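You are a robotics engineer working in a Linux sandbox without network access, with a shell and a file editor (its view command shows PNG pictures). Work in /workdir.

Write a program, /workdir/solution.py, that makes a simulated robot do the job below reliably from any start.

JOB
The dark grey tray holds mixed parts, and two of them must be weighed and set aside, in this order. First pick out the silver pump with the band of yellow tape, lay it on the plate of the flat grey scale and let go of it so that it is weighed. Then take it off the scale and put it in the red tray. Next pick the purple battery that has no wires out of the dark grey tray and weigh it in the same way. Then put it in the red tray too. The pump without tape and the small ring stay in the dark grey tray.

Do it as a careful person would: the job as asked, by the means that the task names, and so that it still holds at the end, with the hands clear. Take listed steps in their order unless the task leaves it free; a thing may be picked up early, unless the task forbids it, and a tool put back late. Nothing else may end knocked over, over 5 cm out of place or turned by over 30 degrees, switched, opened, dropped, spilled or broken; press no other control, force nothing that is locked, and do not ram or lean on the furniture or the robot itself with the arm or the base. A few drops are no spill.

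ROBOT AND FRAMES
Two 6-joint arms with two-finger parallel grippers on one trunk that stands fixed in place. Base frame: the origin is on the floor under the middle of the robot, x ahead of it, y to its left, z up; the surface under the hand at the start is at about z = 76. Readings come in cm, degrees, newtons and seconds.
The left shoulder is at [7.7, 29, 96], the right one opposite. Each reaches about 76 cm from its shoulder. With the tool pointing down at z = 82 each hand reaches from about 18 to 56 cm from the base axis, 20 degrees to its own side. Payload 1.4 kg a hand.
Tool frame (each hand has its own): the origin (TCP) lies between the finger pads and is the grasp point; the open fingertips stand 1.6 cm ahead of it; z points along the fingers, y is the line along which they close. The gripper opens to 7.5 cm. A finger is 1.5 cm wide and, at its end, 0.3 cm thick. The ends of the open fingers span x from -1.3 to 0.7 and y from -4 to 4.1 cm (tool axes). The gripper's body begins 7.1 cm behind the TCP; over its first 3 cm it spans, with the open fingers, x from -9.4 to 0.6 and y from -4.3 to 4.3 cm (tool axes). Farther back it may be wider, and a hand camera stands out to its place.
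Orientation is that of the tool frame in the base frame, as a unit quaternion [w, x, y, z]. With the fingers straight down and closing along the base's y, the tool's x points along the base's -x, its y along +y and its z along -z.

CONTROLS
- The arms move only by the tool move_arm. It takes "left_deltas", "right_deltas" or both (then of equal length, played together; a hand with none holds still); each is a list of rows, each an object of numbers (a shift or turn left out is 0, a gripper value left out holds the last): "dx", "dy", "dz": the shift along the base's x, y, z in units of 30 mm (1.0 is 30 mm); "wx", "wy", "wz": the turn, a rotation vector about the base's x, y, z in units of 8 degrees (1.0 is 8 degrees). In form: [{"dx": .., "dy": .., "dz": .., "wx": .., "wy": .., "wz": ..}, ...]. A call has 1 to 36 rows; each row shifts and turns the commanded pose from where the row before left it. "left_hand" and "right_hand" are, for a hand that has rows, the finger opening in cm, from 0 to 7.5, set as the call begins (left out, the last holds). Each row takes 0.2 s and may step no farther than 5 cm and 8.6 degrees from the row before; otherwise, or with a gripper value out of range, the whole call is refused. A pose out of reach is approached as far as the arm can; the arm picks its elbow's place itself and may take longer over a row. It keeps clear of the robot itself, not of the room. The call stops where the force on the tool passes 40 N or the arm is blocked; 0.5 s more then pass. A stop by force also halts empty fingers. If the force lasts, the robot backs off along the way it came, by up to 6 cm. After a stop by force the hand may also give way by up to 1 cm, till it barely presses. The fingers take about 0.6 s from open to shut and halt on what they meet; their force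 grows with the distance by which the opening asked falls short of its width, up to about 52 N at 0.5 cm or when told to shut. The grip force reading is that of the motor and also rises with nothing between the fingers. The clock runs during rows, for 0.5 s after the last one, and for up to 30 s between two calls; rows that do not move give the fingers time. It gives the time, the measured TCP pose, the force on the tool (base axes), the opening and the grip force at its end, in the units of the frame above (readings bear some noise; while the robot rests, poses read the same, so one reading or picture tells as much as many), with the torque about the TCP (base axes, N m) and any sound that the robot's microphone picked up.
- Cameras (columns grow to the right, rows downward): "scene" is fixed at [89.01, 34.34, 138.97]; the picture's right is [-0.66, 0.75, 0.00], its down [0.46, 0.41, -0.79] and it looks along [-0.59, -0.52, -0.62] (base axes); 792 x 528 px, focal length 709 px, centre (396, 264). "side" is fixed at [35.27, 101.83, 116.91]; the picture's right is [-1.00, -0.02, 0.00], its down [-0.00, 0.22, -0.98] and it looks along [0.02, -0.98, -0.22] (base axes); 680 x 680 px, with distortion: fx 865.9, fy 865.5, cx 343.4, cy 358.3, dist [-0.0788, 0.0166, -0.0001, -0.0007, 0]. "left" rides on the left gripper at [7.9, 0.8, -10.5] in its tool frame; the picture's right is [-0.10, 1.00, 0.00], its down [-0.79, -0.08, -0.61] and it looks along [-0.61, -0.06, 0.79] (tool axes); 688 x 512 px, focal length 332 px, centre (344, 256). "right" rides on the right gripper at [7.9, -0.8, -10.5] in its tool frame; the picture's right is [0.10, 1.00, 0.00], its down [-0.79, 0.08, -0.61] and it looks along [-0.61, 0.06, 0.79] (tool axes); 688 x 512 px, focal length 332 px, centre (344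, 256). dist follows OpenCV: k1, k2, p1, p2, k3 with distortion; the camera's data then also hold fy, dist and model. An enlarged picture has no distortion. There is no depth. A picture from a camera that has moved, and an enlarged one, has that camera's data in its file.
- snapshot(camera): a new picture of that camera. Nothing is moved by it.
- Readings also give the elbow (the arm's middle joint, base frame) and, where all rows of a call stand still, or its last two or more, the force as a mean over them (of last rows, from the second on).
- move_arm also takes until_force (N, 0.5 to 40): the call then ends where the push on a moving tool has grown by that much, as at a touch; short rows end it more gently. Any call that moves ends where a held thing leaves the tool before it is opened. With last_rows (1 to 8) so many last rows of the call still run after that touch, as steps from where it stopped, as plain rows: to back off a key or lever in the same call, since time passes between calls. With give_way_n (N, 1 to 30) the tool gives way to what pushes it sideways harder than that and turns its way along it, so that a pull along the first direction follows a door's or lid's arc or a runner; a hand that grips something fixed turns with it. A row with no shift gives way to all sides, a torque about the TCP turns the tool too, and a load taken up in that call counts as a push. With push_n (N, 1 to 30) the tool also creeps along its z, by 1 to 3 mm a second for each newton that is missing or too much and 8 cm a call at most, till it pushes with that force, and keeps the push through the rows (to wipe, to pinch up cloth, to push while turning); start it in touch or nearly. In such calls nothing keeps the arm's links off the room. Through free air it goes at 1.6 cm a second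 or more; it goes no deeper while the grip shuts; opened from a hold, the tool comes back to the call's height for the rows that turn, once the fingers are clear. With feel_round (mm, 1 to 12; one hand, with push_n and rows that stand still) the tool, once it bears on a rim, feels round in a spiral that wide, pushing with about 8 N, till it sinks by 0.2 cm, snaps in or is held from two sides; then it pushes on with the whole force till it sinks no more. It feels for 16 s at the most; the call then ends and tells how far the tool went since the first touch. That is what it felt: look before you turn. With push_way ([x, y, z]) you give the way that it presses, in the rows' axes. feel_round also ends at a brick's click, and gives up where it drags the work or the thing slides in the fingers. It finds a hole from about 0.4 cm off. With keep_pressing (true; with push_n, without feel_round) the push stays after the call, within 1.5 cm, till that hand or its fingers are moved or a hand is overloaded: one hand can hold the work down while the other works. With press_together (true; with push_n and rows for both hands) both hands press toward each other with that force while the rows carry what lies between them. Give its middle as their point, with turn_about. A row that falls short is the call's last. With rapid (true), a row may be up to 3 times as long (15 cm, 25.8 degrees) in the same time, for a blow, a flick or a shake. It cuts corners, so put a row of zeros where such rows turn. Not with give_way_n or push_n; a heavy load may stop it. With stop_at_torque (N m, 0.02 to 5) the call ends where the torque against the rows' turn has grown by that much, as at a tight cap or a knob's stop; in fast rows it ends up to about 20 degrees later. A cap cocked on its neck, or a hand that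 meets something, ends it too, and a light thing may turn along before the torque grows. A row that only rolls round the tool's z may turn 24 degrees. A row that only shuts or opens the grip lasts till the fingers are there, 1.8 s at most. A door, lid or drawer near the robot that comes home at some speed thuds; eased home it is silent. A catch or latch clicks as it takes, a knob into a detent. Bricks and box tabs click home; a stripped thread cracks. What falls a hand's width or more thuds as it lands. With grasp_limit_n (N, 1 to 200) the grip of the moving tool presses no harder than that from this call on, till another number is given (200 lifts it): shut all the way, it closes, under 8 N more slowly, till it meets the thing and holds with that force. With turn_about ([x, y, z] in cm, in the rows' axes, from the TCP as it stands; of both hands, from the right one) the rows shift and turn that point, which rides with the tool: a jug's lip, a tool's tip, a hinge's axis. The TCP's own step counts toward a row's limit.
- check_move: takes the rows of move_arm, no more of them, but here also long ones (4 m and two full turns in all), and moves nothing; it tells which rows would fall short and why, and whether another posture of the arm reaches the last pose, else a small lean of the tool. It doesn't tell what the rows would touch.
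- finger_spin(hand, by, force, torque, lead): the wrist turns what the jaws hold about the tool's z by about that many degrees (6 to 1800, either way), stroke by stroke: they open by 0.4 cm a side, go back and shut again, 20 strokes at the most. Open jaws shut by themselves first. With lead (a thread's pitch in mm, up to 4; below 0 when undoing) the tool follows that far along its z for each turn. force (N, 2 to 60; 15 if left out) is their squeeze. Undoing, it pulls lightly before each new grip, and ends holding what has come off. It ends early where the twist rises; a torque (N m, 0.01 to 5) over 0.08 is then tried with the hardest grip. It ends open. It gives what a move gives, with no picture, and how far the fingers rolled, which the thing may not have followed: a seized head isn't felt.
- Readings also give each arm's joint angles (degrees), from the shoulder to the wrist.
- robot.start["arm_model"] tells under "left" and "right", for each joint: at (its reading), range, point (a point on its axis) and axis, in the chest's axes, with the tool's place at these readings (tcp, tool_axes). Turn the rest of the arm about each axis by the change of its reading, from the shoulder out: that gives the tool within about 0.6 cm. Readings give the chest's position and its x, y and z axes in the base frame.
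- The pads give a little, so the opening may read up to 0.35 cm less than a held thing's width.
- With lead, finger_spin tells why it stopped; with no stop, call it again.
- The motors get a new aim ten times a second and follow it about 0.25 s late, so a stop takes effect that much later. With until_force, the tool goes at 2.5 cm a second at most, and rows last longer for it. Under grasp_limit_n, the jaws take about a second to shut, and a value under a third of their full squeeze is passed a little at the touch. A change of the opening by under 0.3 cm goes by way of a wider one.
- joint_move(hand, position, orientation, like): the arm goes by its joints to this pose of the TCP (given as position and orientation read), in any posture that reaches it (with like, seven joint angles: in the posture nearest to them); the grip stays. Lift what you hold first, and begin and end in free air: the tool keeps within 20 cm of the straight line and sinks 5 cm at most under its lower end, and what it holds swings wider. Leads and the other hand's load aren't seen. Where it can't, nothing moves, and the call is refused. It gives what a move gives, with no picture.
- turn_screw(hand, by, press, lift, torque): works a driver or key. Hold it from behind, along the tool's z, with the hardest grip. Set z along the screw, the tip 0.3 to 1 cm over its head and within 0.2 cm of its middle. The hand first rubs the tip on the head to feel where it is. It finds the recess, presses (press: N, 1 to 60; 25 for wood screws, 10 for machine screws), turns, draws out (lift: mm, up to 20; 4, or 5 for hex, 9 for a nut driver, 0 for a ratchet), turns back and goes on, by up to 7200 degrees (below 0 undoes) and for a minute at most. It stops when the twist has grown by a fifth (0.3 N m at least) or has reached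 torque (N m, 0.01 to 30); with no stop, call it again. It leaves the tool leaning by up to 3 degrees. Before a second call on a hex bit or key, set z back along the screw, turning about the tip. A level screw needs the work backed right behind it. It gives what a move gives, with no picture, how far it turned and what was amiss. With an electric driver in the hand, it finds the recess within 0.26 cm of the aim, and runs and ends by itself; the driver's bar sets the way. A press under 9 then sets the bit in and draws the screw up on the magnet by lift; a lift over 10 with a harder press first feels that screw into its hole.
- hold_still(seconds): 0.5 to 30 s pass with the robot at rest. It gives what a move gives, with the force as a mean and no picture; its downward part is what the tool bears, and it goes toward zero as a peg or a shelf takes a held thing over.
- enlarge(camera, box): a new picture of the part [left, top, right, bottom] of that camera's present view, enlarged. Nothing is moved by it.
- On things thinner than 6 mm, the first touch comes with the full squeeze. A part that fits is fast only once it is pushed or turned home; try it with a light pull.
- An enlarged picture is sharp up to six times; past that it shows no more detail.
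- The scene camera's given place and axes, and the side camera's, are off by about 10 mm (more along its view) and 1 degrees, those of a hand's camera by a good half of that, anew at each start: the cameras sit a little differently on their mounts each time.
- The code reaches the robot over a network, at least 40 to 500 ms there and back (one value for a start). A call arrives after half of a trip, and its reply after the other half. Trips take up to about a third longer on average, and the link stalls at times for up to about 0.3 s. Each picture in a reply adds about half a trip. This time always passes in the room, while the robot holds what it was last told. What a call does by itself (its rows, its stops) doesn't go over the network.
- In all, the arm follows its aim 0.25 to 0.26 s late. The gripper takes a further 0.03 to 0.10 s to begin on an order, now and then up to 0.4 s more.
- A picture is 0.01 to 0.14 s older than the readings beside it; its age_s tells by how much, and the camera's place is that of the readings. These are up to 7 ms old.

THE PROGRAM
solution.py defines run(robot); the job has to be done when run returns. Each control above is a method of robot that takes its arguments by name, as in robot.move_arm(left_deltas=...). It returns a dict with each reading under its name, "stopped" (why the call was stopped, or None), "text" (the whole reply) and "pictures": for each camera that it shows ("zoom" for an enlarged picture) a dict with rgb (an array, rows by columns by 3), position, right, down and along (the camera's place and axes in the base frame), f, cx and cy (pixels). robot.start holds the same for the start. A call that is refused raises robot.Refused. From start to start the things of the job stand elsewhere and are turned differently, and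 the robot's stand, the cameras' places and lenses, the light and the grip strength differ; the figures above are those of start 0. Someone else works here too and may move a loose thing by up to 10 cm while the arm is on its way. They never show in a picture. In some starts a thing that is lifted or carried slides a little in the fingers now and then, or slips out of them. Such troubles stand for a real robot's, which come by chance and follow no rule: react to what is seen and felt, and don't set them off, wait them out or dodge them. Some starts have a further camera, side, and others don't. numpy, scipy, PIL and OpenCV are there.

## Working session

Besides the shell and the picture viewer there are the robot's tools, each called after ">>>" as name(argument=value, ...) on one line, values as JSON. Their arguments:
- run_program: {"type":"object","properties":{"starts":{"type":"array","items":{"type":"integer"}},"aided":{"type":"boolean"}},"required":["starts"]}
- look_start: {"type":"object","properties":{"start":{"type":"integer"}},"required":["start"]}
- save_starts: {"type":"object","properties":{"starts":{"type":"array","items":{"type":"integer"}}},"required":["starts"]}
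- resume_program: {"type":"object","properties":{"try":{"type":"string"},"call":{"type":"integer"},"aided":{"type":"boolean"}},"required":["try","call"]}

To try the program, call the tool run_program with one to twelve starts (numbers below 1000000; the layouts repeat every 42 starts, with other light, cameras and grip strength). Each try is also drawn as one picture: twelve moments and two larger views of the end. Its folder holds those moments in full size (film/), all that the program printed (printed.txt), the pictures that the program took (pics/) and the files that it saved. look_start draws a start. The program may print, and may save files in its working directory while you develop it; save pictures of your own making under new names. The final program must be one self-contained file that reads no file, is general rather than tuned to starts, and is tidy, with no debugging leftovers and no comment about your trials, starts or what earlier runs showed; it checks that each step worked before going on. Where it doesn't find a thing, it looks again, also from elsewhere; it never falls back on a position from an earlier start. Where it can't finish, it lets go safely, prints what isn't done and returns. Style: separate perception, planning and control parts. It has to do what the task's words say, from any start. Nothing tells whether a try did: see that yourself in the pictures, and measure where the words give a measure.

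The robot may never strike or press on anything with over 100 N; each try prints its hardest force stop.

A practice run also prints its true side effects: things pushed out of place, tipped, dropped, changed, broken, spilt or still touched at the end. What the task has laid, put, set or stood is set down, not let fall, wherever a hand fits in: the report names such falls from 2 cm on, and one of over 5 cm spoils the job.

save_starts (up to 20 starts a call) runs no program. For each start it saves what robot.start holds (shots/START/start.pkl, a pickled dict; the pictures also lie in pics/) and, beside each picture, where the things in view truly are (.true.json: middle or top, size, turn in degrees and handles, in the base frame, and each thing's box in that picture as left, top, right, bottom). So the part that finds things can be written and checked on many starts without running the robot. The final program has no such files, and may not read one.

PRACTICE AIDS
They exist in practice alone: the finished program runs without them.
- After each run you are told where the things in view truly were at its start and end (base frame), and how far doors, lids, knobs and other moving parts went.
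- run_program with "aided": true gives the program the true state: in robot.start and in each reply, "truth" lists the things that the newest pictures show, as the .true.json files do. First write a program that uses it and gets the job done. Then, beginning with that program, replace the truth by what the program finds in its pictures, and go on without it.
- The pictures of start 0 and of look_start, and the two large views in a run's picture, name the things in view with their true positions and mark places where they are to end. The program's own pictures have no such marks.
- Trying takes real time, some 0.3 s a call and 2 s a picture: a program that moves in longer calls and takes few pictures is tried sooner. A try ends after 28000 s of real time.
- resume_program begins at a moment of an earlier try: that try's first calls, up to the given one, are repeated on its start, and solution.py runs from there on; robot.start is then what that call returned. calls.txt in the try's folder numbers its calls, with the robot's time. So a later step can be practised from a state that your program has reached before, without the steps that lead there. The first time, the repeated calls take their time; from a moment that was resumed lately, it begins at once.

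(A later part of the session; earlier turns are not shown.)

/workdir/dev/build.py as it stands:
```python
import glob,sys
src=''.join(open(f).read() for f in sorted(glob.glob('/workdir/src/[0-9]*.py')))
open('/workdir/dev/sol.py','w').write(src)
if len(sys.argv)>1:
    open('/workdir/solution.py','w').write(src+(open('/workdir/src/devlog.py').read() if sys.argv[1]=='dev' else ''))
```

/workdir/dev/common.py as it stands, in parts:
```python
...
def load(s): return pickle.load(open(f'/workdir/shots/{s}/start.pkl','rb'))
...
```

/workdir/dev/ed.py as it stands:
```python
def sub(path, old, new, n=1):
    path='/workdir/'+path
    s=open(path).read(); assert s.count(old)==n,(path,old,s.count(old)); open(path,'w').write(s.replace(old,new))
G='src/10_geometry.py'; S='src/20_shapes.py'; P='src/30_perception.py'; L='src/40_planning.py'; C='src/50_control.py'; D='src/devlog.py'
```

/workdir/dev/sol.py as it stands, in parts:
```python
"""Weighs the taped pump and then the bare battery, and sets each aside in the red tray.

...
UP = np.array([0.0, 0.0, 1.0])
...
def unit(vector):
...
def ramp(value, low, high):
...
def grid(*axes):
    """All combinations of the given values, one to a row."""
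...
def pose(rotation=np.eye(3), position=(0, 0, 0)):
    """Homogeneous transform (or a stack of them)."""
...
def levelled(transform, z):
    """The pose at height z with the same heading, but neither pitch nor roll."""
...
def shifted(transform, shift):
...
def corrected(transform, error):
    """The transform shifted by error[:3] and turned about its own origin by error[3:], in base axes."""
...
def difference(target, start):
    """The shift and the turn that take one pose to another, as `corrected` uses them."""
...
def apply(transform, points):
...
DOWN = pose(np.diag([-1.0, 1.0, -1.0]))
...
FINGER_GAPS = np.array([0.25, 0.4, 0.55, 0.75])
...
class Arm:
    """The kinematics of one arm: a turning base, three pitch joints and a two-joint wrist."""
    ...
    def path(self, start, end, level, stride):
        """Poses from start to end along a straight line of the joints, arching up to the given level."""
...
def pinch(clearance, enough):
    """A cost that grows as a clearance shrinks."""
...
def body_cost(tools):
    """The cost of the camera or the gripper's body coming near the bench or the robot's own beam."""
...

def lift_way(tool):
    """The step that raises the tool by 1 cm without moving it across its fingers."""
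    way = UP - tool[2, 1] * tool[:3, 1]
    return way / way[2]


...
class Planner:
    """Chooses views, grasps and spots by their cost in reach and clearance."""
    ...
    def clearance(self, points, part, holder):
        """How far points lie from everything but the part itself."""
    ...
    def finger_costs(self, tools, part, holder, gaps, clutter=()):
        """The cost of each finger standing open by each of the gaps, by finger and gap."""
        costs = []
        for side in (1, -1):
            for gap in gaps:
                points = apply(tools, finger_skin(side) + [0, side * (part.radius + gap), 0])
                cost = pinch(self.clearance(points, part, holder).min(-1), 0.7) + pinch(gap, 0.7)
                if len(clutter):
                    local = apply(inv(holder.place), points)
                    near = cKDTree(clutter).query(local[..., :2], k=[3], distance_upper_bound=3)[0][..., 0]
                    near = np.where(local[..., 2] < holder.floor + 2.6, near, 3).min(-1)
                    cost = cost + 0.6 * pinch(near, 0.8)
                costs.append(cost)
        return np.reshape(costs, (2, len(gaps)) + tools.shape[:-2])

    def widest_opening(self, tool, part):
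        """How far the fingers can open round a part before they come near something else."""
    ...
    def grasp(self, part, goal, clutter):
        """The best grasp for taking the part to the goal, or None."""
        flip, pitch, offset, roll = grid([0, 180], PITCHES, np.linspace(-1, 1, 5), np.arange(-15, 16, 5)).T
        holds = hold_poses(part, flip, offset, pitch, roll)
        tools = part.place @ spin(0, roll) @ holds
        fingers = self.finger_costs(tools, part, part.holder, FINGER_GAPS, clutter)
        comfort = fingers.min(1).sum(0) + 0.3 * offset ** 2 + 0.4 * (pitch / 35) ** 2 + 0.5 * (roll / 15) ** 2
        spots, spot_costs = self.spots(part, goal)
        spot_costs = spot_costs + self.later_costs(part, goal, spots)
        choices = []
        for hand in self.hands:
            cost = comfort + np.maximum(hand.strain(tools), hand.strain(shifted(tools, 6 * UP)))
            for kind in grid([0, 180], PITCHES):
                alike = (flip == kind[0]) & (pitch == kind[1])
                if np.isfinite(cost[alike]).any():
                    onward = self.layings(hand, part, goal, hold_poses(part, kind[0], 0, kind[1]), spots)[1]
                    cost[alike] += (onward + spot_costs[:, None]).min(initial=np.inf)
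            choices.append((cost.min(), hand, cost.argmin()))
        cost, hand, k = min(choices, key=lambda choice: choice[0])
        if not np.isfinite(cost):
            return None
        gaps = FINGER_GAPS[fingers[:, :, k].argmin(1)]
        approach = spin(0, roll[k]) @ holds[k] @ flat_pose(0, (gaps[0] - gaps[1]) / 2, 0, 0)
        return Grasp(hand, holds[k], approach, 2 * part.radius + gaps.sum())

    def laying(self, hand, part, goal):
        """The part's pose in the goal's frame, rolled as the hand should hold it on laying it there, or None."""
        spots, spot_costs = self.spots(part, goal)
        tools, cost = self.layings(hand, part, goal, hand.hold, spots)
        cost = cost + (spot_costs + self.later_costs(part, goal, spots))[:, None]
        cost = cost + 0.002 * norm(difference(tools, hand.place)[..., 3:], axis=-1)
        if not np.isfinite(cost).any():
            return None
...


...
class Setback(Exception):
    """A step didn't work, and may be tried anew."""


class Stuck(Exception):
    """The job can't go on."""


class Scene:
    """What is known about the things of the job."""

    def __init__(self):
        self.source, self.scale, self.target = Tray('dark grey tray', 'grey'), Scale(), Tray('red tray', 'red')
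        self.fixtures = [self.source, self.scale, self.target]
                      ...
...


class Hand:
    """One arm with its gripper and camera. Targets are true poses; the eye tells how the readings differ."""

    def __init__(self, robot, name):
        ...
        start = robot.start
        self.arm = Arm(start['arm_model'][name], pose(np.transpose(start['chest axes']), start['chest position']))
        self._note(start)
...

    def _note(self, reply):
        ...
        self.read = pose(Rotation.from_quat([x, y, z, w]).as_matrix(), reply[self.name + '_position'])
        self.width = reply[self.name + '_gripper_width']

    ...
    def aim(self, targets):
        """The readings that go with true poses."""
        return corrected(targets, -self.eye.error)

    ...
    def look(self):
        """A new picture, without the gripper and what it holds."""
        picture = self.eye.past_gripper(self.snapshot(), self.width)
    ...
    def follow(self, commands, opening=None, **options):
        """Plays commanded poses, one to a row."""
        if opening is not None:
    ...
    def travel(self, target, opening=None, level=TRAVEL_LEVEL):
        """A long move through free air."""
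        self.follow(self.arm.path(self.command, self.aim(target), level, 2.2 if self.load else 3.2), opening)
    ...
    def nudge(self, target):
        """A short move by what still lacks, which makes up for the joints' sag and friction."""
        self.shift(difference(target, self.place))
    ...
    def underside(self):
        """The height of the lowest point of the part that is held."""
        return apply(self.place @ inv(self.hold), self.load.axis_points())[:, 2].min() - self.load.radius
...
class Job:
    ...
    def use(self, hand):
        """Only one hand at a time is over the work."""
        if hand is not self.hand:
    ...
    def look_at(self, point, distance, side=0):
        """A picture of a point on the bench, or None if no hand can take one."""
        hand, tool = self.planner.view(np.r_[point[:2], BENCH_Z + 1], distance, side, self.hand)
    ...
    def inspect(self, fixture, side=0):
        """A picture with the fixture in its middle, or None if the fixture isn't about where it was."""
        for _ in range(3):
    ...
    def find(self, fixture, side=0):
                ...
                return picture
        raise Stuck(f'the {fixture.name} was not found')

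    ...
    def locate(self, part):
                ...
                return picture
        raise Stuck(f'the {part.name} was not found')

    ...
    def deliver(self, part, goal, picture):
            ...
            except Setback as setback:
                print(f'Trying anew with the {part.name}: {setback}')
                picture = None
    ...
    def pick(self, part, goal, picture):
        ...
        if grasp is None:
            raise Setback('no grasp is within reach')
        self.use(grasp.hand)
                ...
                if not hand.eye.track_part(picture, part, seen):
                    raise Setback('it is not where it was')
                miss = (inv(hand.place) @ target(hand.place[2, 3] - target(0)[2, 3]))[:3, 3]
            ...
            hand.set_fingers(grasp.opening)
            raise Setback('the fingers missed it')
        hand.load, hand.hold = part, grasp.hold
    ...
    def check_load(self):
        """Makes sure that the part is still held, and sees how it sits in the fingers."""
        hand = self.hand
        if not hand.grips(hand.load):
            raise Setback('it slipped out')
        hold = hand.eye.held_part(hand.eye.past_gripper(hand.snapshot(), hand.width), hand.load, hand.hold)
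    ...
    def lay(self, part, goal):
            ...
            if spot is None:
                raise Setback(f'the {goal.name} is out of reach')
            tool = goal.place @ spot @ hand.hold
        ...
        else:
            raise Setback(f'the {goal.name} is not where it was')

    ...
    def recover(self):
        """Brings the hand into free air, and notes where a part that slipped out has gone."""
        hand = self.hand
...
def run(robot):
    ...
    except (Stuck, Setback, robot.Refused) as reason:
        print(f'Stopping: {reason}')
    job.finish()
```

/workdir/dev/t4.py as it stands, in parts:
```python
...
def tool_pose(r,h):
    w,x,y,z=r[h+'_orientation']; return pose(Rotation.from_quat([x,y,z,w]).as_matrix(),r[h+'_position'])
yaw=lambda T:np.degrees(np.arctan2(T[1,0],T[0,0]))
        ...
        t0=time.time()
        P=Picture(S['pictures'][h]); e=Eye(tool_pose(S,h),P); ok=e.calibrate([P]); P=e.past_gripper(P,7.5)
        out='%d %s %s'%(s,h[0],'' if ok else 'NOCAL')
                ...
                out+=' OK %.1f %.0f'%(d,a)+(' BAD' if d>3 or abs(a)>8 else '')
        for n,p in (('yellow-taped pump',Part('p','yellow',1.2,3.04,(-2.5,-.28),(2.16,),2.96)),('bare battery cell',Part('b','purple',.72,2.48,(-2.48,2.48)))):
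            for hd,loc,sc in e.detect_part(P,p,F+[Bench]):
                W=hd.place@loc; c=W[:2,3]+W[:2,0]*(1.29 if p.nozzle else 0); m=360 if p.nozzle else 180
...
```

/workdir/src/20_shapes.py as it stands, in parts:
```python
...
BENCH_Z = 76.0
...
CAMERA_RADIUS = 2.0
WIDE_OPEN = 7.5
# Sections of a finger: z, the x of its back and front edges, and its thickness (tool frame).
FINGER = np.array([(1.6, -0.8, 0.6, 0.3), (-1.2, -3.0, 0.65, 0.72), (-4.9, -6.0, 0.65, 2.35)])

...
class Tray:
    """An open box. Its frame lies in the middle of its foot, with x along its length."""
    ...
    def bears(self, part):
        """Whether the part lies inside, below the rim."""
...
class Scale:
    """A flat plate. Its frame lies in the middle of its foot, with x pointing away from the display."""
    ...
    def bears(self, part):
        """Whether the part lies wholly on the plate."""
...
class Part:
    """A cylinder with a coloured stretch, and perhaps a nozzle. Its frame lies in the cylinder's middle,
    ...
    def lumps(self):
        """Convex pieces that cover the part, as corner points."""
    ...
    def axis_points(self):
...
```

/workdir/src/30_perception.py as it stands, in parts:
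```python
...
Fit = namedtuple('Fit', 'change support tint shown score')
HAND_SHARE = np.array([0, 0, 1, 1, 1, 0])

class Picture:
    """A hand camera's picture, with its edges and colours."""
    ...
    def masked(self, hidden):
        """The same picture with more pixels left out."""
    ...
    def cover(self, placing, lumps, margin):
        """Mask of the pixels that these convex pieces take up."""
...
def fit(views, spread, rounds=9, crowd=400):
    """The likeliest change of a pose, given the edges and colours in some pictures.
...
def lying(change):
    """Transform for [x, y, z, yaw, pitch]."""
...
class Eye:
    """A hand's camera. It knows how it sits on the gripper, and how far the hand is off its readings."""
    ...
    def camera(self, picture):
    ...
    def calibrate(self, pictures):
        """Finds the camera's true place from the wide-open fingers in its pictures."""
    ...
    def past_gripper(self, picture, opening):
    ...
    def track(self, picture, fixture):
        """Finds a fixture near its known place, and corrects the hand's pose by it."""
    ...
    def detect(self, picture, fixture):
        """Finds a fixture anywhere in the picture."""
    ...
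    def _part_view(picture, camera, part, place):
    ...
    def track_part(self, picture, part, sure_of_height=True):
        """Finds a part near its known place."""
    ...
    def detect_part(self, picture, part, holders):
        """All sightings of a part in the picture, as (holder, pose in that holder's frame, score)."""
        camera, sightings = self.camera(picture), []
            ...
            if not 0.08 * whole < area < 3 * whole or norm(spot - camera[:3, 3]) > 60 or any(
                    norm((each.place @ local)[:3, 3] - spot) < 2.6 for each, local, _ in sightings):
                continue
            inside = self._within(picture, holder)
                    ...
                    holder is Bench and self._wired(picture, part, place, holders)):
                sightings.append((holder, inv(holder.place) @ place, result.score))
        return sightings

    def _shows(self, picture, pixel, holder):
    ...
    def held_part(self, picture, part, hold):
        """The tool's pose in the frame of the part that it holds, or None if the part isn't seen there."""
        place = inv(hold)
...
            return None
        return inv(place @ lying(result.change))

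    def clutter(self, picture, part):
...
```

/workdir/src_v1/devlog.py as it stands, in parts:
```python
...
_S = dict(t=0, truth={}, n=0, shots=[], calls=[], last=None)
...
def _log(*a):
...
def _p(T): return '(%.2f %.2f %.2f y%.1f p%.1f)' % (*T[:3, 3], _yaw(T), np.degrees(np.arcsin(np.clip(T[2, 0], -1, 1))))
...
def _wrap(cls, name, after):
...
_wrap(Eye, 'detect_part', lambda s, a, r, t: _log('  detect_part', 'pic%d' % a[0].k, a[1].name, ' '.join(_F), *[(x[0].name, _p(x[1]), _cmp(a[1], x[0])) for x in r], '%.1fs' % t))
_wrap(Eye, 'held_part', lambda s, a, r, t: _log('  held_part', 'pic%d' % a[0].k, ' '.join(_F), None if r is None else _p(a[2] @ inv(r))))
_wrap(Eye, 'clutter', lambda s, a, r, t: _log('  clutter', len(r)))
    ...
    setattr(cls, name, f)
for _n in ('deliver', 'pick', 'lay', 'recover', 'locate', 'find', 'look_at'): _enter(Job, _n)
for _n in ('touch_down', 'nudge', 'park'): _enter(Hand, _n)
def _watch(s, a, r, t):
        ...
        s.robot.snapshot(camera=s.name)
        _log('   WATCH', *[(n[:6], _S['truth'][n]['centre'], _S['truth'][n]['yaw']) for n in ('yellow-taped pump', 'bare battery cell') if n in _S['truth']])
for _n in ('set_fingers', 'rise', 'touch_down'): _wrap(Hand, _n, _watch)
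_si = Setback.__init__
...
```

```bash
cd /workdir; cat > src/50_control.py <<'EOF'
# ======================================================================================================
# Control
# ======================================================================================================

ROW_UNITS = np.array([3.0, 3.0, 3.0, 8.0, 8.0, 8.0])
MOST_ROWS = 36
JOINT_SLACK = 1.5
TRAVEL_LEVEL = BENCH_Z + 10.5
CARRY_LEVEL = BENCH_Z + 6.5
GRIP_FORCE = 35.0
SETTLING_TIME = 2.5
ATTEMPTS = 10
SURVEY_POINTS = [(47, -24), (47, 8), (30, 34), (33, -32), (55, -34), (46, 30), (33, 0), (57, -4), (42, -44)]


class Setback(Exception):
    """A step didn't work, and may be tried anew."""


class Stuck(Exception):
    """The job can't go on."""


class Scene:
    """What is known about the things of the job."""

    def __init__(self):
        self.source, self.scale, self.target = Tray('dark grey tray', 'grey'), Scale(), Tray('red tray', 'red')
        self.fixtures = [self.source, self.scale, self.target]
        self.parts = [Part('taped pump', 'yellow', 1.2, 3.04, 0.12, (-2.5, -0.28), (-2.5, -0.28, 2.16), 2.96),
                      Part('bare battery', 'purple', 0.72, 2.48, 0.06, (-2.48, 2.48))]


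class Hand:
    """One arm with its gripper and camera. Targets are true poses; the eye tells how the readings differ."""

    def __init__(self, robot, name):
        self.robot, self.name = robot, name
        start = robot.start
        self.arm = Arm(start['arm_model'][name], pose(np.transpose(start['chest axes']), start['chest position']))
        self._note(start)
        self.command = self.read
        self.first_picture = Picture(start['pictures'][name])
        self.eye = Eye(self.read, self.first_picture)
        self.load = self.hold = None

    def _note(self, reply):
        w, x, y, z = reply[self.name + '_orientation']
        self.read = pose(Rotation.from_quat([x, y, z, w]).as_matrix(), reply[self.name + '_position'])
        self.width = reply[self.name + '_gripper_width']

    @property
    def place(self):
        return corrected(self.read, self.eye.error)

    def aim(self, targets):
        """The readings that go with true poses."""
        return corrected(targets, -self.eye.error)

    def strain(self, targets):
        return self.arm.strain(self.aim(targets)) + body_cost(targets)

    def snapshot(self):
        return Picture(self.robot.snapshot(camera=self.name)['pictures'][self.name])

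    def look(self):
        """A new picture, without the gripper and what it holds."""
        picture = self.eye.past_gripper(self.snapshot(), self.width)
        if self.load:
            return picture.masked(picture.cover(inv(self.hold @ self.eye.mount), self.load.lumps(), 8))
        return picture

    def follow(self, commands, opening=None, **options):
        """Plays commanded poses, one to a row."""
        if opening is not None:
            options[self.name + '_hand'] = float(min(opening, WIDE_OPEN))
        commands = np.array([self.command, *commands, commands[-1]])
        rows = [dict(zip(('dx', 'dy', 'dz', 'wx', 'wy', 'wz'), row.tolist()))
                for row in difference(commands[1:], commands[:-1]) / ROW_UNITS]
        for first in range(0, len(rows), MOST_ROWS):
            reply = self.robot.move_arm(**{self.name + '_deltas': rows[first:first + MOST_ROWS]}, **options)
            self._note(reply)
            if reply['stopped']:
                self.command = self.read
                raise Setback(reply['stopped'])
        self.command = commands[-1]

    def travel(self, target, opening=None, level=TRAVEL_LEVEL):
        """A long move through free air."""
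        self.follow(self.arm.path(self.command, self.aim(target), level, 2.2 if self.load else 3.2), opening)

    def shift(self, shift, rotation=np.zeros(3), stride=1.0):
        """A straight move by this shift and rotation vector."""
        count = int(max(norm(shift), norm(rotation) / 3) / stride) + 1
        self.follow(corrected(self.command, np.outer(np.arange(1, count + 1) / count, np.r_[shift, rotation])))

    def nudge(self, target, stride=1.0):
        """A short move by what still lacks, which makes up for the joints' sag and friction."""
        self.shift(*np.split(difference(target, self.place), 2), stride)

    def slide(self, shift):
        """A slow, level move, checked by the readings."""
        target = shifted(self.place, shift)
        for _ in range(3):
            if norm((target - self.place)[:2, 3]) > 0.3:
                self.nudge(target, 0.4)

    def rise(self, height):
        """Up till the TCP is this high. Open fingers leave along their length, once the joints have reversed."""
        lacking = height - corrected(self.command, self.eye.error)[2, 3]
        if lacking > 0.2:
            lifts = np.linspace(0, lacking, int(lacking / 1.1) + 2)[1:, None]
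            lean = np.zeros(3) if self.load else lift_way(self.place) - UP
            self.follow(shifted(self.command, lifts * UP + np.clip(lifts - JOINT_SLACK, 0, 2.5) * lean))

    def touch_down(self, target):
        """Goes down till something holds the hand back, and eases off. Gives the height over the target."""
        way = lift_way(target)
        self.nudge(shifted(target, 0.1 * way))
        for _ in range(9):
            before = self.read[2, 3]
            self.shift(-0.35 * way)
            height, lag = self.place[2, 3] - target[2, 3], self.read[2, 3] - self.command[2, 3]
            if before - self.read[2, 3] < 0.15 and lag > 1 + ramp(height, 0.4, 0.9):
                self.shift(max(lag - 0.8, 0.3) * UP)
                break
        return height

    def set_fingers(self, opening):
        self.follow([self.command] * 5, opening, grasp_limit_n=GRIP_FORCE)

    def underside(self):
        """The height of the lowest point of the part that is held."""
        return apply(self.place @ inv(self.hold), self.load.axis_points())[:, 2].min() - self.load.radius

    def park(self):
        side = np.sign(self.arm.base[1])
        self.travel(shifted(DOWN, [27, 41 * side, 98]), None if self.load else WIDE_OPEN)


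class Job:
    """The steps of the job, each with its checks."""

    def __init__(self, robot):
        self.robot, self.scene = robot, Scene()
        self.hands = [Hand(robot, 'left'), Hand(robot, 'right')]
        self.hand = self.hands[1]
        self.planner = Planner(self.hands, self.scene)
        self.open_steps = [(part, goal) for part in self.scene.parts for goal in (self.scene.scale, self.scene.target)]

    def work(self):
        self.get_ready()
        while self.open_steps:
            self.deliver(*self.open_steps[0])
            del self.open_steps[0]
        for part in self.scene.parts[:-1]:
            self.open_steps = [(part, self.scene.target)]
            if not self.rests_on(part, self.scene.target):
                self.deliver(part, self.scene.target)
            self.open_steps = []

    def use(self, hand):
        """Only one hand at a time is over the work."""
        if hand is not self.hand:
            self.hand.park()
            self.hand = hand

    # ---- looking ----

    def get_ready(self):
        """Moves both hands aside, calibrates their cameras and finds the trays and the scale."""
        for hand in self.hands:
            hand.park()
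            pictures = [hand.first_picture, hand.snapshot()]
            hand.eye.calibrate(pictures)
            for picture in pictures:
                self.discover(hand.eye, hand.eye.past_gripper(picture, WIDE_OPEN))
        for fixture in reversed(self.scene.fixtures):
            self.find(fixture)

    def discover(self, eye, picture):
        """Looks in a picture for the fixtures that haven't been seen yet."""
        for fixture in self.scene.fixtures:
            if fixture.place is None:
                eye.detect(picture, fixture)

    def look_at(self, point, distance, side=0):
        """A picture of a point on the bench, or None if no hand can take one."""
        hand, tool = self.planner.view(np.r_[point[:2], BENCH_Z + 1], distance, side, self.hand)
        if hand is None:
            return None
        self.use(hand)
        hand.travel(tool, None if hand.load else WIDE_OPEN)
        return hand.look()

    def inspect(self, fixture, side=0):
        """A picture with the fixture in its middle, or None if the fixture isn't about where it was."""
        for _ in range(3):
            before = fixture.place[:3, 3]
            picture = self.look_at(before, fixture.viewing_distance, side)
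            if picture is None or not self.hand.eye.detect(picture, fixture):
                return None
            if norm(fixture.place[:3, 3] - before) < 4:
                return picture
        return None

    def find(self, fixture, side=0):
        """Looks for a fixture where it was last seen, and then all over the bench; gives a near picture."""
        points = SURVEY_POINTS * 2
        if fixture.place is not None:
            for swing in (side, side + 40, side - 40):
                if picture := self.inspect(fixture, swing):
                    return picture
            points = [*(fixture.place[:2, 3] + grid([-7, 7], [-8, 8])), *points]
        for k, point in enumerate(points):
            picture = self.look_at(point, 37, side if k < len(SURVEY_POINTS) else side + 40)
            if picture and self.hand.eye.detect(picture, fixture) and (picture := self.inspect(fixture, side)):
                return picture
        raise Stuck(f'the {fixture.name} was not found')

    def look_over(self, holder, point, side):
        """A near picture of a fixture, or of a point on the bench."""
        if holder is not Bench:
            return self.find(holder, side)
        picture = self.look_at(point, Tray.viewing_distance, side)
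        for fixture in self.scene.fixtures if picture else []:
            self.hand.eye.track(picture, fixture)
        return picture

    def locate(self, part):
        """Looks for a part where it should be, then from other sides and round about; gives a near picture."""
        holder = part.holder or self.scene.source
        expected = (part if part.holder else holder).place[:2, 3]
        looks = [(holder, expected, side) for side in (0, 40, -40)]
        looks += [(Bench, expected + offset, 0) for offset in grid([-8, 8], [-9, 9])]
        looks += [(fixture, fixture.place[:2, 3], 0) for fixture in self.scene.fixtures]
        looks += [(Bench, point, 0) for point in SURVEY_POINTS]
        followed = []
        while looks:
            holder, point, side = looks.pop(0)
            picture = self.look_over(holder, point, side)
            sightings = self.hand.eye.detect_part(picture, part, self.scene.fixtures + [Bench]) if picture else []
            for each in sightings:
                if each.holder is holder and (holder is not Bench or norm(each.point - point) < 6):
                    part.holder, part.local = each.holder, each.local
                    return picture
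            leads = [each for each in sightings if all(norm(each.point - old) > 3 for old in followed)]
            if leads:
                lead = min(leads, key=lambda each: norm(each.point - expected))
                followed.append(lead.point)
                looks.insert(0, (lead.holder, lead.point, 0))
        raise Stuck(f'the {part.name} was not found')

    def rests_on(self, part, goal):
        """Whether the part is seen to lie still on the goal for a while, with the hands off it."""
        for _ in range(4):
            self.locate(part)
            if part.holder is not goal or not goal.bears(part):
                return False
            before = part.place[:3, 3]
            self.robot.hold_still(seconds=SETTLING_TIME)
            if self.hand.eye.track_part(self.hand.look(), part) and norm(part.place[:3, 3] - before) < 0.3:
                return True
        return False

    # ---- picking ----

    def deliver(self, part, goal):
        """Takes a part from wherever it lies and lays it on the goal, till it is seen to rest there."""
        for _ in range(ATTEMPTS):
            try:
                self.recover()
                stop = goal if self.hand.load else self.pick(part, goal)
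                self.lay(part, stop)
                if self.rests_on(part, goal):
                    return
            except Setback as setback:
                print(f'Trying anew with the {part.name}: {setback}')
        raise Stuck(f'the {part.name} could not be brought to the {goal.name}')

    def pick(self, part, goal):
        """Lifts the part. Gives where to take it: to the goal, or first to the scale if no grasp goes all the way."""
        picture = self.locate(part)
        clutter = self.hand.eye.clutter(picture, part)
        grasp = self.planner.grasp(part, goal, clutter)
        if grasp is None:
            goal = self.scene.scale
            grasp = self.planner.grasp(part, goal, clutter)
        if grasp is None:
            raise Setback('no grasp is within reach')
        self.use(grasp.hand)
        hand = self.hand
        self.approach(part, grasp)
        if hand.touch_down(part.place @ grasp.approach) > 0.3 + 0.6 * part.radius:
            raise Setback('the fingers met something on the way down')
        hand.set_fingers(0)
        if not -0.5 < hand.width - 2 * part.radius < 0.35:
            hand.set_fingers(grasp.opening)
            raise Setback('the fingers missed it')
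        hand.load, hand.hold = part, grasp.hold
        hand.slide(self.planner.escape(hand.place, part, clutter))
        self.lift()
        return goal

    def approach(self, part, grasp):
        """Brings the open fingers down to just over the part, looking at it anew at every stage."""
        hand, holder = self.hand, part.holder
        rim = (holder.height - holder.floor) if isinstance(holder, Tray) else 2 * part.radius

        def target(height=None):
            tool = part.place @ grasp.approach
            return shifted(tool, (height or hand.place[2, 3] - tool[2, 3]) * lift_way(tool))

        def look():
            picture = hand.look()
            if not hand.eye.track_part(picture, part, holder is not Bench and hand.eye.track(picture, holder)):
                raise Setback('it is not where it was')

        hand.travel(target(rim + 3.5), grasp.opening)
        look()
        for height in (rim + 1.0, 2 * part.radius + 0.4):
            hand.nudge(target(height))
            look()
            for _ in range(3):
                along, across = np.abs((inv(hand.place) @ target())[:2, 3])
                if across > 0.17 or along > 0.5:
                    hand.nudge(target())
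                    look()

    def lift(self):
        """Raises the held part till all of it is above the trays' rims."""
        hand = self.hand
        hand.rise(CARRY_LEVEL + hand.place[2, 3] - hand.underside() + 0.6)
        self.check_load()
        lacking = CARRY_LEVEL - hand.underside()
        if lacking > 0.8:
            hand.shift(lacking * UP)

    def check_load(self):
        """Makes sure that the part is still held, and sees how it sits in the fingers."""
        hand = self.hand
        if hand.width < EMPTY_WIDTH:
            raise Setback('it slipped out')
        hand.hold = hand.eye.held_part(hand.snapshot(), hand.load, hand.hold)

    # ---- laying ----

    def carry(self, part, goal):
        """Takes the held part over a free spot of the goal. Gives that spot, in the goal's frame."""
        hand = self.hand
        for _ in range(4):
            spot = self.planner.laying(hand, part, goal)
            if spot is None:
                self.put_back()
                raise Setback(f'the {goal.name} is out of reach')
            above = shifted(goal.place @ spot @ hand.hold, (CARRY_LEVEL - BENCH_Z - goal.floor) * UP)
            hand.travel(above, level=above[2, 3])
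            self.check_load()
            picture = hand.look()
            if not hand.eye.track(picture, goal):
                self.find(goal)
            elif not any(self.has_moved(picture, other) for other in self.scene.parts
                         if other is not part and other.holder is goal):
                return spot
        raise Setback(f'the {goal.name} is not as it was')

    def has_moved(self, picture, part):
        """Whether the picture shows a part at another place in its holder; if so, that place is noted."""
        for each in self.hand.eye.detect_part(picture, part, [part.holder, Bench])[:1]:
            if each.holder is part.holder and norm(each.point - part.place[:2, 3]) > 0.8:
                part.local = each.local
                return True
        return False

    def lay(self, part, goal):
        hand, spot = self.hand, self.carry(part, goal)

        def target(height):
            return shifted(goal.place @ spot @ hand.hold, height * UP)

        for stage, height in enumerate((4.6, 2.0) if isinstance(goal, Tray) else (2.0,)):
            hand.nudge(target(height))
            self.check_load()
            if not hand.eye.track(hand.look(), goal) and stage == 0:
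                raise Setback(f'the {goal.name} is not where it was')
        if hand.touch_down(target(0)) > 1.2:
            raise Setback('it met something on the way down')
        self.release(goal)

    def put_back(self):
        """Lays the held part down where it was taken from."""
        hand, part = self.hand, self.hand.load
        tool = part.place @ hand.hold
        above = shifted(tool, (CARRY_LEVEL - BENCH_Z - part.holder.floor) * UP)
        hand.travel(above, level=above[2, 3])
        hand.nudge(shifted(tool, 2 * UP))
        hand.touch_down(tool)
        self.release(part.holder)

    def release(self, holder):
        """Opens the fingers a little, then as far as there is room, and leaves upward."""
        hand, part = self.hand, self.hand.load
        self.unload(holder)
        hand.set_fingers(2 * part.radius + 0.5)
        opening = self.planner.widest_opening(hand.place, part)
        if opening > hand.width + 0.35:
            hand.set_fingers(opening)
        hand.rise(TRAVEL_LEVEL)

    def unload(self, holder):
        """Notes that the part that was held now lies under the hand."""
        hand, part = self.hand, self.hand.load
        part.holder, hand.load = holder, None
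        part.local = levelled(inv(holder.place) @ hand.place @ inv(hand.hold), holder.floor + part.radius)

    def recover(self):
        """Brings the hand into free air, and notes where a part that slipped out has gone."""
        hand = self.hand
        if hand.load:
            hand.set_fingers(0)
            if hand.width < EMPTY_WIDTH:
                self.unload(Bench)
        if hand.load:
            self.lift()
        else:
            hand.rise(TRAVEL_LEVEL)

    def finish(self):
        """Sets down whatever is still held, takes the hand clear and tells what isn't done."""
        for _ in range(3):
            try:
                self.recover()
                if self.hand.load:
                    self.put_back()
                self.hand.park()
                break
            except (Setback, self.robot.Refused) as reason:
                print(f'Trouble on the way out: {reason}')
        for part, goal in self.open_steps:
            print(f'Not done: bringing the {part.name} to the {goal.name}.')


def run(robot):
    job = Job(robot)
    try:
        job.work()
    except (Stuck, Setback, robot.Refused) as reason:
        print(f'Stopping: {reason}')
    job.finish()
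EOF
cd dev; python3 - <<'EOF'
from ed import *
sub(S,"WIDE_OPEN = 7.5\n","WIDE_OPEN = 7.5\nEMPTY_WIDTH = 0.35\n")
sub(P,"HAND_SHARE =","Sighting = namedtuple('Sighting', 'holder local point score')\nHAND_SHARE =")
sub(P,'''"""All sightings of a part in the picture, as (holder, pose in that holder's frame, score)."""''','''"""All sightings of a part in the picture, the best first."""''')
sub(P,'''or any(
                    norm((each.place @ local)[:3, 3] - spot) < 2.6 for each, local, _ in sightings):''','''or any(
                    norm(each.point - spot[:2]) < 2.6 for each in sightings):''')
sub(P,'''                sightings.append((holder, inv(holder.place) @ place, result.score))
        return sightings
''','''                sightings.append(Sighting(holder, inv(holder.place) @ place, place[:2, 3], result.score))
        return sorted(sightings, key=lambda each: -each.score)
''')
sub(P,'''        """The tool's pose in the frame of the part that it holds, or None if the part isn't seen there."""
        place = inv(hold)
        result = fit([self._part_view(picture, self.mount, part, place)], [0.5, 0.06, 0.25, 1, 6])
        if result.support < 0.5 or result.tint < 0.5:
            return None
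        return inv(place @ lying(result.change))
''','''        """The tool's pose in the frame of the part that it holds; unchanged if the part can't be made out."""
        place = inv(hold)
        view = self._part_view(picture, self.mount, part, place)
        near, far = fit([view], [0.5, 0.06, 0.25, 1, 5]), fit([view], [1.2, 0.06, 0.6, 1, 16])
        result = far if far.score > near.score + 0.08 else near
        return inv(place @ lying(result.change)) if result.support > 0.5 and result.tint > 0.5 else hold
''')
sub(L,'''                if len(clutter):
                    local = apply(inv(holder.place), points)
                    near = cKDTree(clutter).query(local[..., :2], k=[3], distance_upper_bound=3)[0][..., 0]
                    near = np.where(local[..., 2] < holder.floor + 2.6, near, 3).min(-1)
                    cost = cost + 0.6 * pinch(near, 0.8)
                costs.append(cost)
''','''                costs.append(cost + 0.6 * pinch(clutter_distance(points, holder, clutter), 0.8))
''')
sub(L,'''def lift_way(tool):''','''def clutter_distance(points, holder, clutter):
    """How near the low ones among some points come to the clutter in or on a holder, seen from above."""
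    if not len(clutter):
        return 3.0
    local = apply(inv(holder.place), points)
    near = cKDTree(clutter).query(local[..., :2], k=[3], distance_upper_bound=3)[0][..., 0]
    return np.where(local[..., 2] < holder.floor + 2.6, near, 3).min(-1)


def lift_way(tool):''')
sub(L,'''        comfort = fingers.min(1).sum(0) + 0.3''','''        pairs = fingers[0][:, None] + fingers[1] + 2.5 * np.subtract.outer(FINGER_GAPS, FINGER_GAPS)[..., None] ** 2
        comfort = pairs.min((0, 1)) + 0.3''')
sub(L,'''        gaps = FINGER_GAPS[fingers[:, :, k].argmin(1)]
''','''        gaps = grid(FINGER_GAPS, FINGER_GAPS)[pairs[..., k].argmin()]
''')
sub(L,'''    def laying(self, hand''','''    def escape(self, tool, part, clutter):
        """The shift along a gripped part's axis that takes it clear of its neighbours before it is lifted."""
        steps = np.linspace(-1.6, 1.6, 9)
        shifts = np.outer(steps, unit(part.place[:3, 0] * [1, 1, 0]))
        skin = part.skin(np.linspace(-part.half, part.half + part.nozzle, 12), [-90, 0, 90])
        body = apply(shifted(part.place, shifts), skin)
        cost = (pinch(self.clearance(body, part, part.holder).min(-1), 1.0)
                + 0.6 * pinch(clutter_distance(body, part.holder, clutter), 1.8)
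                + self.finger_costs(shifted(tool, shifts), part, part.holder, [0], clutter).sum((0, 1)))
        return shifts[np.argmin(cost + 0.1 * np.abs(steps))]

    def laying(self, hand''')
sub(D,"None if r is None else _p(a[2] @ inv(r))","'KEPT' if r is a[2] else _p(a[2] @ inv(r))")
sub(D,"for _n in ('deliver', 'pick', 'lay', 'recover', 'locate', 'find', 'look_at')","_wrap(Planner, 'escape', lambda s, a, r, t: _log('PLAN escape', r))\nfor _n in ('deliver', 'pick', 'lay', 'locate', 'find', 'look_at', 'put_back', 'rests_on')")
sub(D,"_log('   WATCH', *[(n[:6], _S['truth'][n]['centre'], _S['truth'][n]['yaw']) for n in ('yellow-taped pump', 'bare battery cell') if n in _S['truth']])","_log('   WATCH', r, *[(n[:6], _S['truth'][n]['centre'], _S['truth'][n]['yaw']) for n in ('yellow-taped pump', 'bare battery cell', 'bare pump') if n in _S['truth']])")
sub(D,"('set_fingers', 'rise', 'touch_down')","('set_fingers', 'rise', 'touch_down', 'slide')")
EOF
python3 build.py dev; sed -i "s/Part('p','yellow',1.2,3.04,(-2.5,-.28),(2.16,),2.96)/Scene().parts[0]/; s/Part('b','purple',.72,2.48,(-2.48,2.48))/Scene().parts[1]/; s/for hd,loc,sc in/for hd,loc,_,sc in/" t4.py
(python3 t4.py 0 8 > /tmp/o1 &  python3 t4.py 8 16 > /tmp/o2; wait); cat /tmp/o1 /tmp/o2 | cut -c1-260
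```

```text
0 l  |p 98/96/100 61/86/59 98/96/100 OK 0.5 -0 |b 51/90/48 77/77/44 61/48/85 |r 91/100/82 54/100/78 55/84/82 OK 0.6 0 |taped pump d 0.5 0 |bare battery d 0.4 0 (7s)
0 r  |p 97/96/85 31/100/82 56/90/68 OK 1.4 -2 |b 100/100/79 72/50/74 100/100/79 OK 1.4 -2 |r 97/99/65 OK 1.4 -1 |taped pump d 0.9 -0 |bare battery d 1.4 1 (5s)
1 l  |p 58/92/44 79/96/75 79/90/76 |b 68/54/64 92/66/33 92/72/36 |r  |taped pump bench 2.3 3 |bare battery bench 2.1 1 (6s)
1 r  |p 47/100/100 96/100/65 50/86/61 OK 0.9 1 |b 100/100/89 100/100/89 58/74/66 OK 0.2 1 |r 95/100/71 94/100/71 OK 0.7 2 |taped pump d 0.6 2 (6s)
2 l  |p 96/100/97 51/100/84 73/87/44 OK 1.1 2 |b 98/100/79 86/69/38 98/100/79 OK 1.6 2 |r 83/99/53 |taped pump d 1.2 2 |bare battery d 1.2 -9 (6s)
2 r  |p 98/100/88 83/75/87 41/100/92 OK 0.3 -1 |b 100/100/77 100/100/77 66/65/68 OK 0.4 -0 |r 100/100/100 100/100/100 OK 0.2 -1 |taped pump d 0.1 1 |bare battery d 0.2 2 (6s)
3 l  |p 47/100/68 71/88/41 54/99/76 |b 94/99/58 94/99/58 96/74/32 |r  |taped pump bench 2.0 -0 |taped pump bench 38.7 -92 |bare battery bench 2.3 20 (5s)
3 r  |p 62/96/52 97/100/59 39/100/89 |b 100/100/66 69/100/62 86/100/58 OK 0.7 1 |r 93/99/61 81/88/49 |taped pump bench 1.0 1 (5s)
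4 l  |p 87/99/85 55/93/62 86/100/84 OK 0.7 0 |b 76/67/47 77/83/43 97/99/46 |r  |bare battery d 0.7 -0 (6s)
4 r  |p 95/100/65 47/100/94 71/94/70 OK 0.5 -3 |b 94/100/79 95/100/79 58/83/68 OK 0.3 -2 |r  |taped pump d 0.6 -0 (5s)
5 l  |p 91/99/77 64/86/54 82/100/78 OK 2.6 -1 |b 94/91/35 87/99/42 84/77/58 |r  |taped pump d 2.9 -2 (4s)
5 r  |p 72/99/71 49/100/85 61/100/52 |b 100/100/64 62/64/53 100/100/64 OK 1.8 -3 |r 70/99/58 |taped pump bench 1.4 0 |bare battery bench 1.4 -19 (5s)
6 l  |p 96/100/100 96/100/100 55/92/48 OK 0.7 3 |b 100/99/68 57/73/83 47/53/77 OK 1.4 3 |r 64/99/55 53/99/45 99/99/48 |taped pump d 0.7 3 |bare battery d 1.0 2 (7s)
6 r  |p 95/97/97 42/99/83 51/100/60 OK 1.2 2 |b 100/98/77 64/78/61 74/86/57 OK 0.7 2 |r 99/100/77 98/100/77 99/100/78 OK 0.4 2 |taped pump d 6.5 -174 (6s)
7 l  |p 85/100/93 49/100/93 43/100/78 OK 0.2 -1 |b 99/100/74 45/85/87 53/88/72 OK 0.3 -1 |r 89/100/100 50/84/87 OK 0.8 -1 (5s)
7 r  |p 39/100/67 37/100/73 |b 100/100/58 61/91/62 59/78/70 |r 93/100/84 92/100/84 86/100/83 OK 0.3 -2 |taped pump bench 1.4 -3 (4s)
8 l  |p 64/87/59 92/98/91 90/100/91 OK 0.7 1 |b 82/100/52 96/92/38 71/74/48 |r  |taped pump d 1.0 -0 (5s)
8 r  |p 92/97/85 93/97/85 59/99/57 OK 1.1 -1 |b 69/67/61 54/74/47 100/99/46 |r  |taped pump d 1.1 0 (4s)
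9 l  |p 67/94/65 83/96/83 65/94/67 OK 1.3 1 |b 88/100/81 88/100/81 78/93/39 OK 2.3 0 |r  |bare battery d 1.7 -7 (6s)
9 r  |p 70/88/74 51/100/75 62/87/68 |b 87/100/62 69/100/59 85/57/53 OK 2.5 2 |r 100/99/55 83/88/46 |taped pump bench 2.0 6 |bare battery bench 3.6 -10 (6s)
10 l  |p 88/98/91 49/84/90 54/91/100 OK 0.4 1 |b 69/89/81 48/67/100 71/72/89 |r  |bare battery d 0.4 -3 (5s)
10 r  |p 73/92/80 70/86/62 95/100/76 OK 0.1 1 |b 100/100/72 100/100/72 68/51/53 OK 0.2 0 |r 96/98/99 96/98/99 96/98/99 OK 0.1 1 |taped pump d 0.4 2 |bare battery d 0.4 -9 (6s)
11 l  |p 51/83/59 63/100/66 80/96/62 OK 1.2 1 |b 93/100/39 93/70/36 49/52/57 |r  |taped pump d 1.2 -1 (4s)
11 r  |p 66/82/65 77/91/57 86/100/57 |b 100/100/37 73/72/44 95/100/42 |r 95/93/92 94/93/92 OK 0.6 -1 |taped pump bench 1.4 1 (5s)
12 l  |p 80/100/92 47/84/81 35/99/87 OK 0.5 1 |b 100/99/74 45/93/89 39/87/85 OK 0.2 1 |r 62/100/57 65/100/57 |taped pump d 0.2 2 |bare battery d 0.2 2 (5s)
12 r  |p 40/100/82 37/100/70 58/61/51 |b 81/100/64 68/100/60 63/100/56 OK 7.9 1 BAD |r 62/100/100 60/100/100 59/100/100 |taped pump bench 3.9 1 (6s)
13 l  |p 94/100/100 94/100/100 94/100/100 OK 1.0 -3 |b 73/66/70 80/53/70 74/67/70 |r 76/100/64 94/100/61 42/100/65 |bare battery d 1.3 -4 (6s)
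13 r  |p 71/90/55 64/100/42 31/100/71 |b 100/100/36 91/99/36 62/89/38 |r 88/99/62 58/99/61 |taped pump bench 1.4 4 (5s)
14 l  |p 56/94/100 84/79/55 83/80/57 |b 77/82/72 79/80/74 60/81/72 |r  |bare battery bench 4.4 -1 (5s)
14 r  |p 99/89/78 99/89/78 44/100/83 OK 1.3 -4 |b 100/100/77 100/100/77 63/88/79 OK 0.6 -4 |r 95/100/87 OK 1.2 -4 |taped pump d 0.8 -2 |bare battery d 1.5 1 (6s)
15 l  |p 92/95/97 92/95/97 58/92/60 OK 1.8 -2 |b 95/100/52 65/76/50 75/44/74 |r  |taped pump d 1.9 -3 |taped pump bench 36.1 -89 |bare battery d 1.8 -2 (5s)
15 r  |p 98/100/94 55/100/71 67/88/79 OK 0.4 -1 |b 99/100/77 67/87/50 61/73/63 OK 0.7 -1 |r 95/100/88 63/84/81 95/100/88 OK 0.7 -0 |taped pump d 5.4 -177 |bare battery d 0.4 0 (6s)
```

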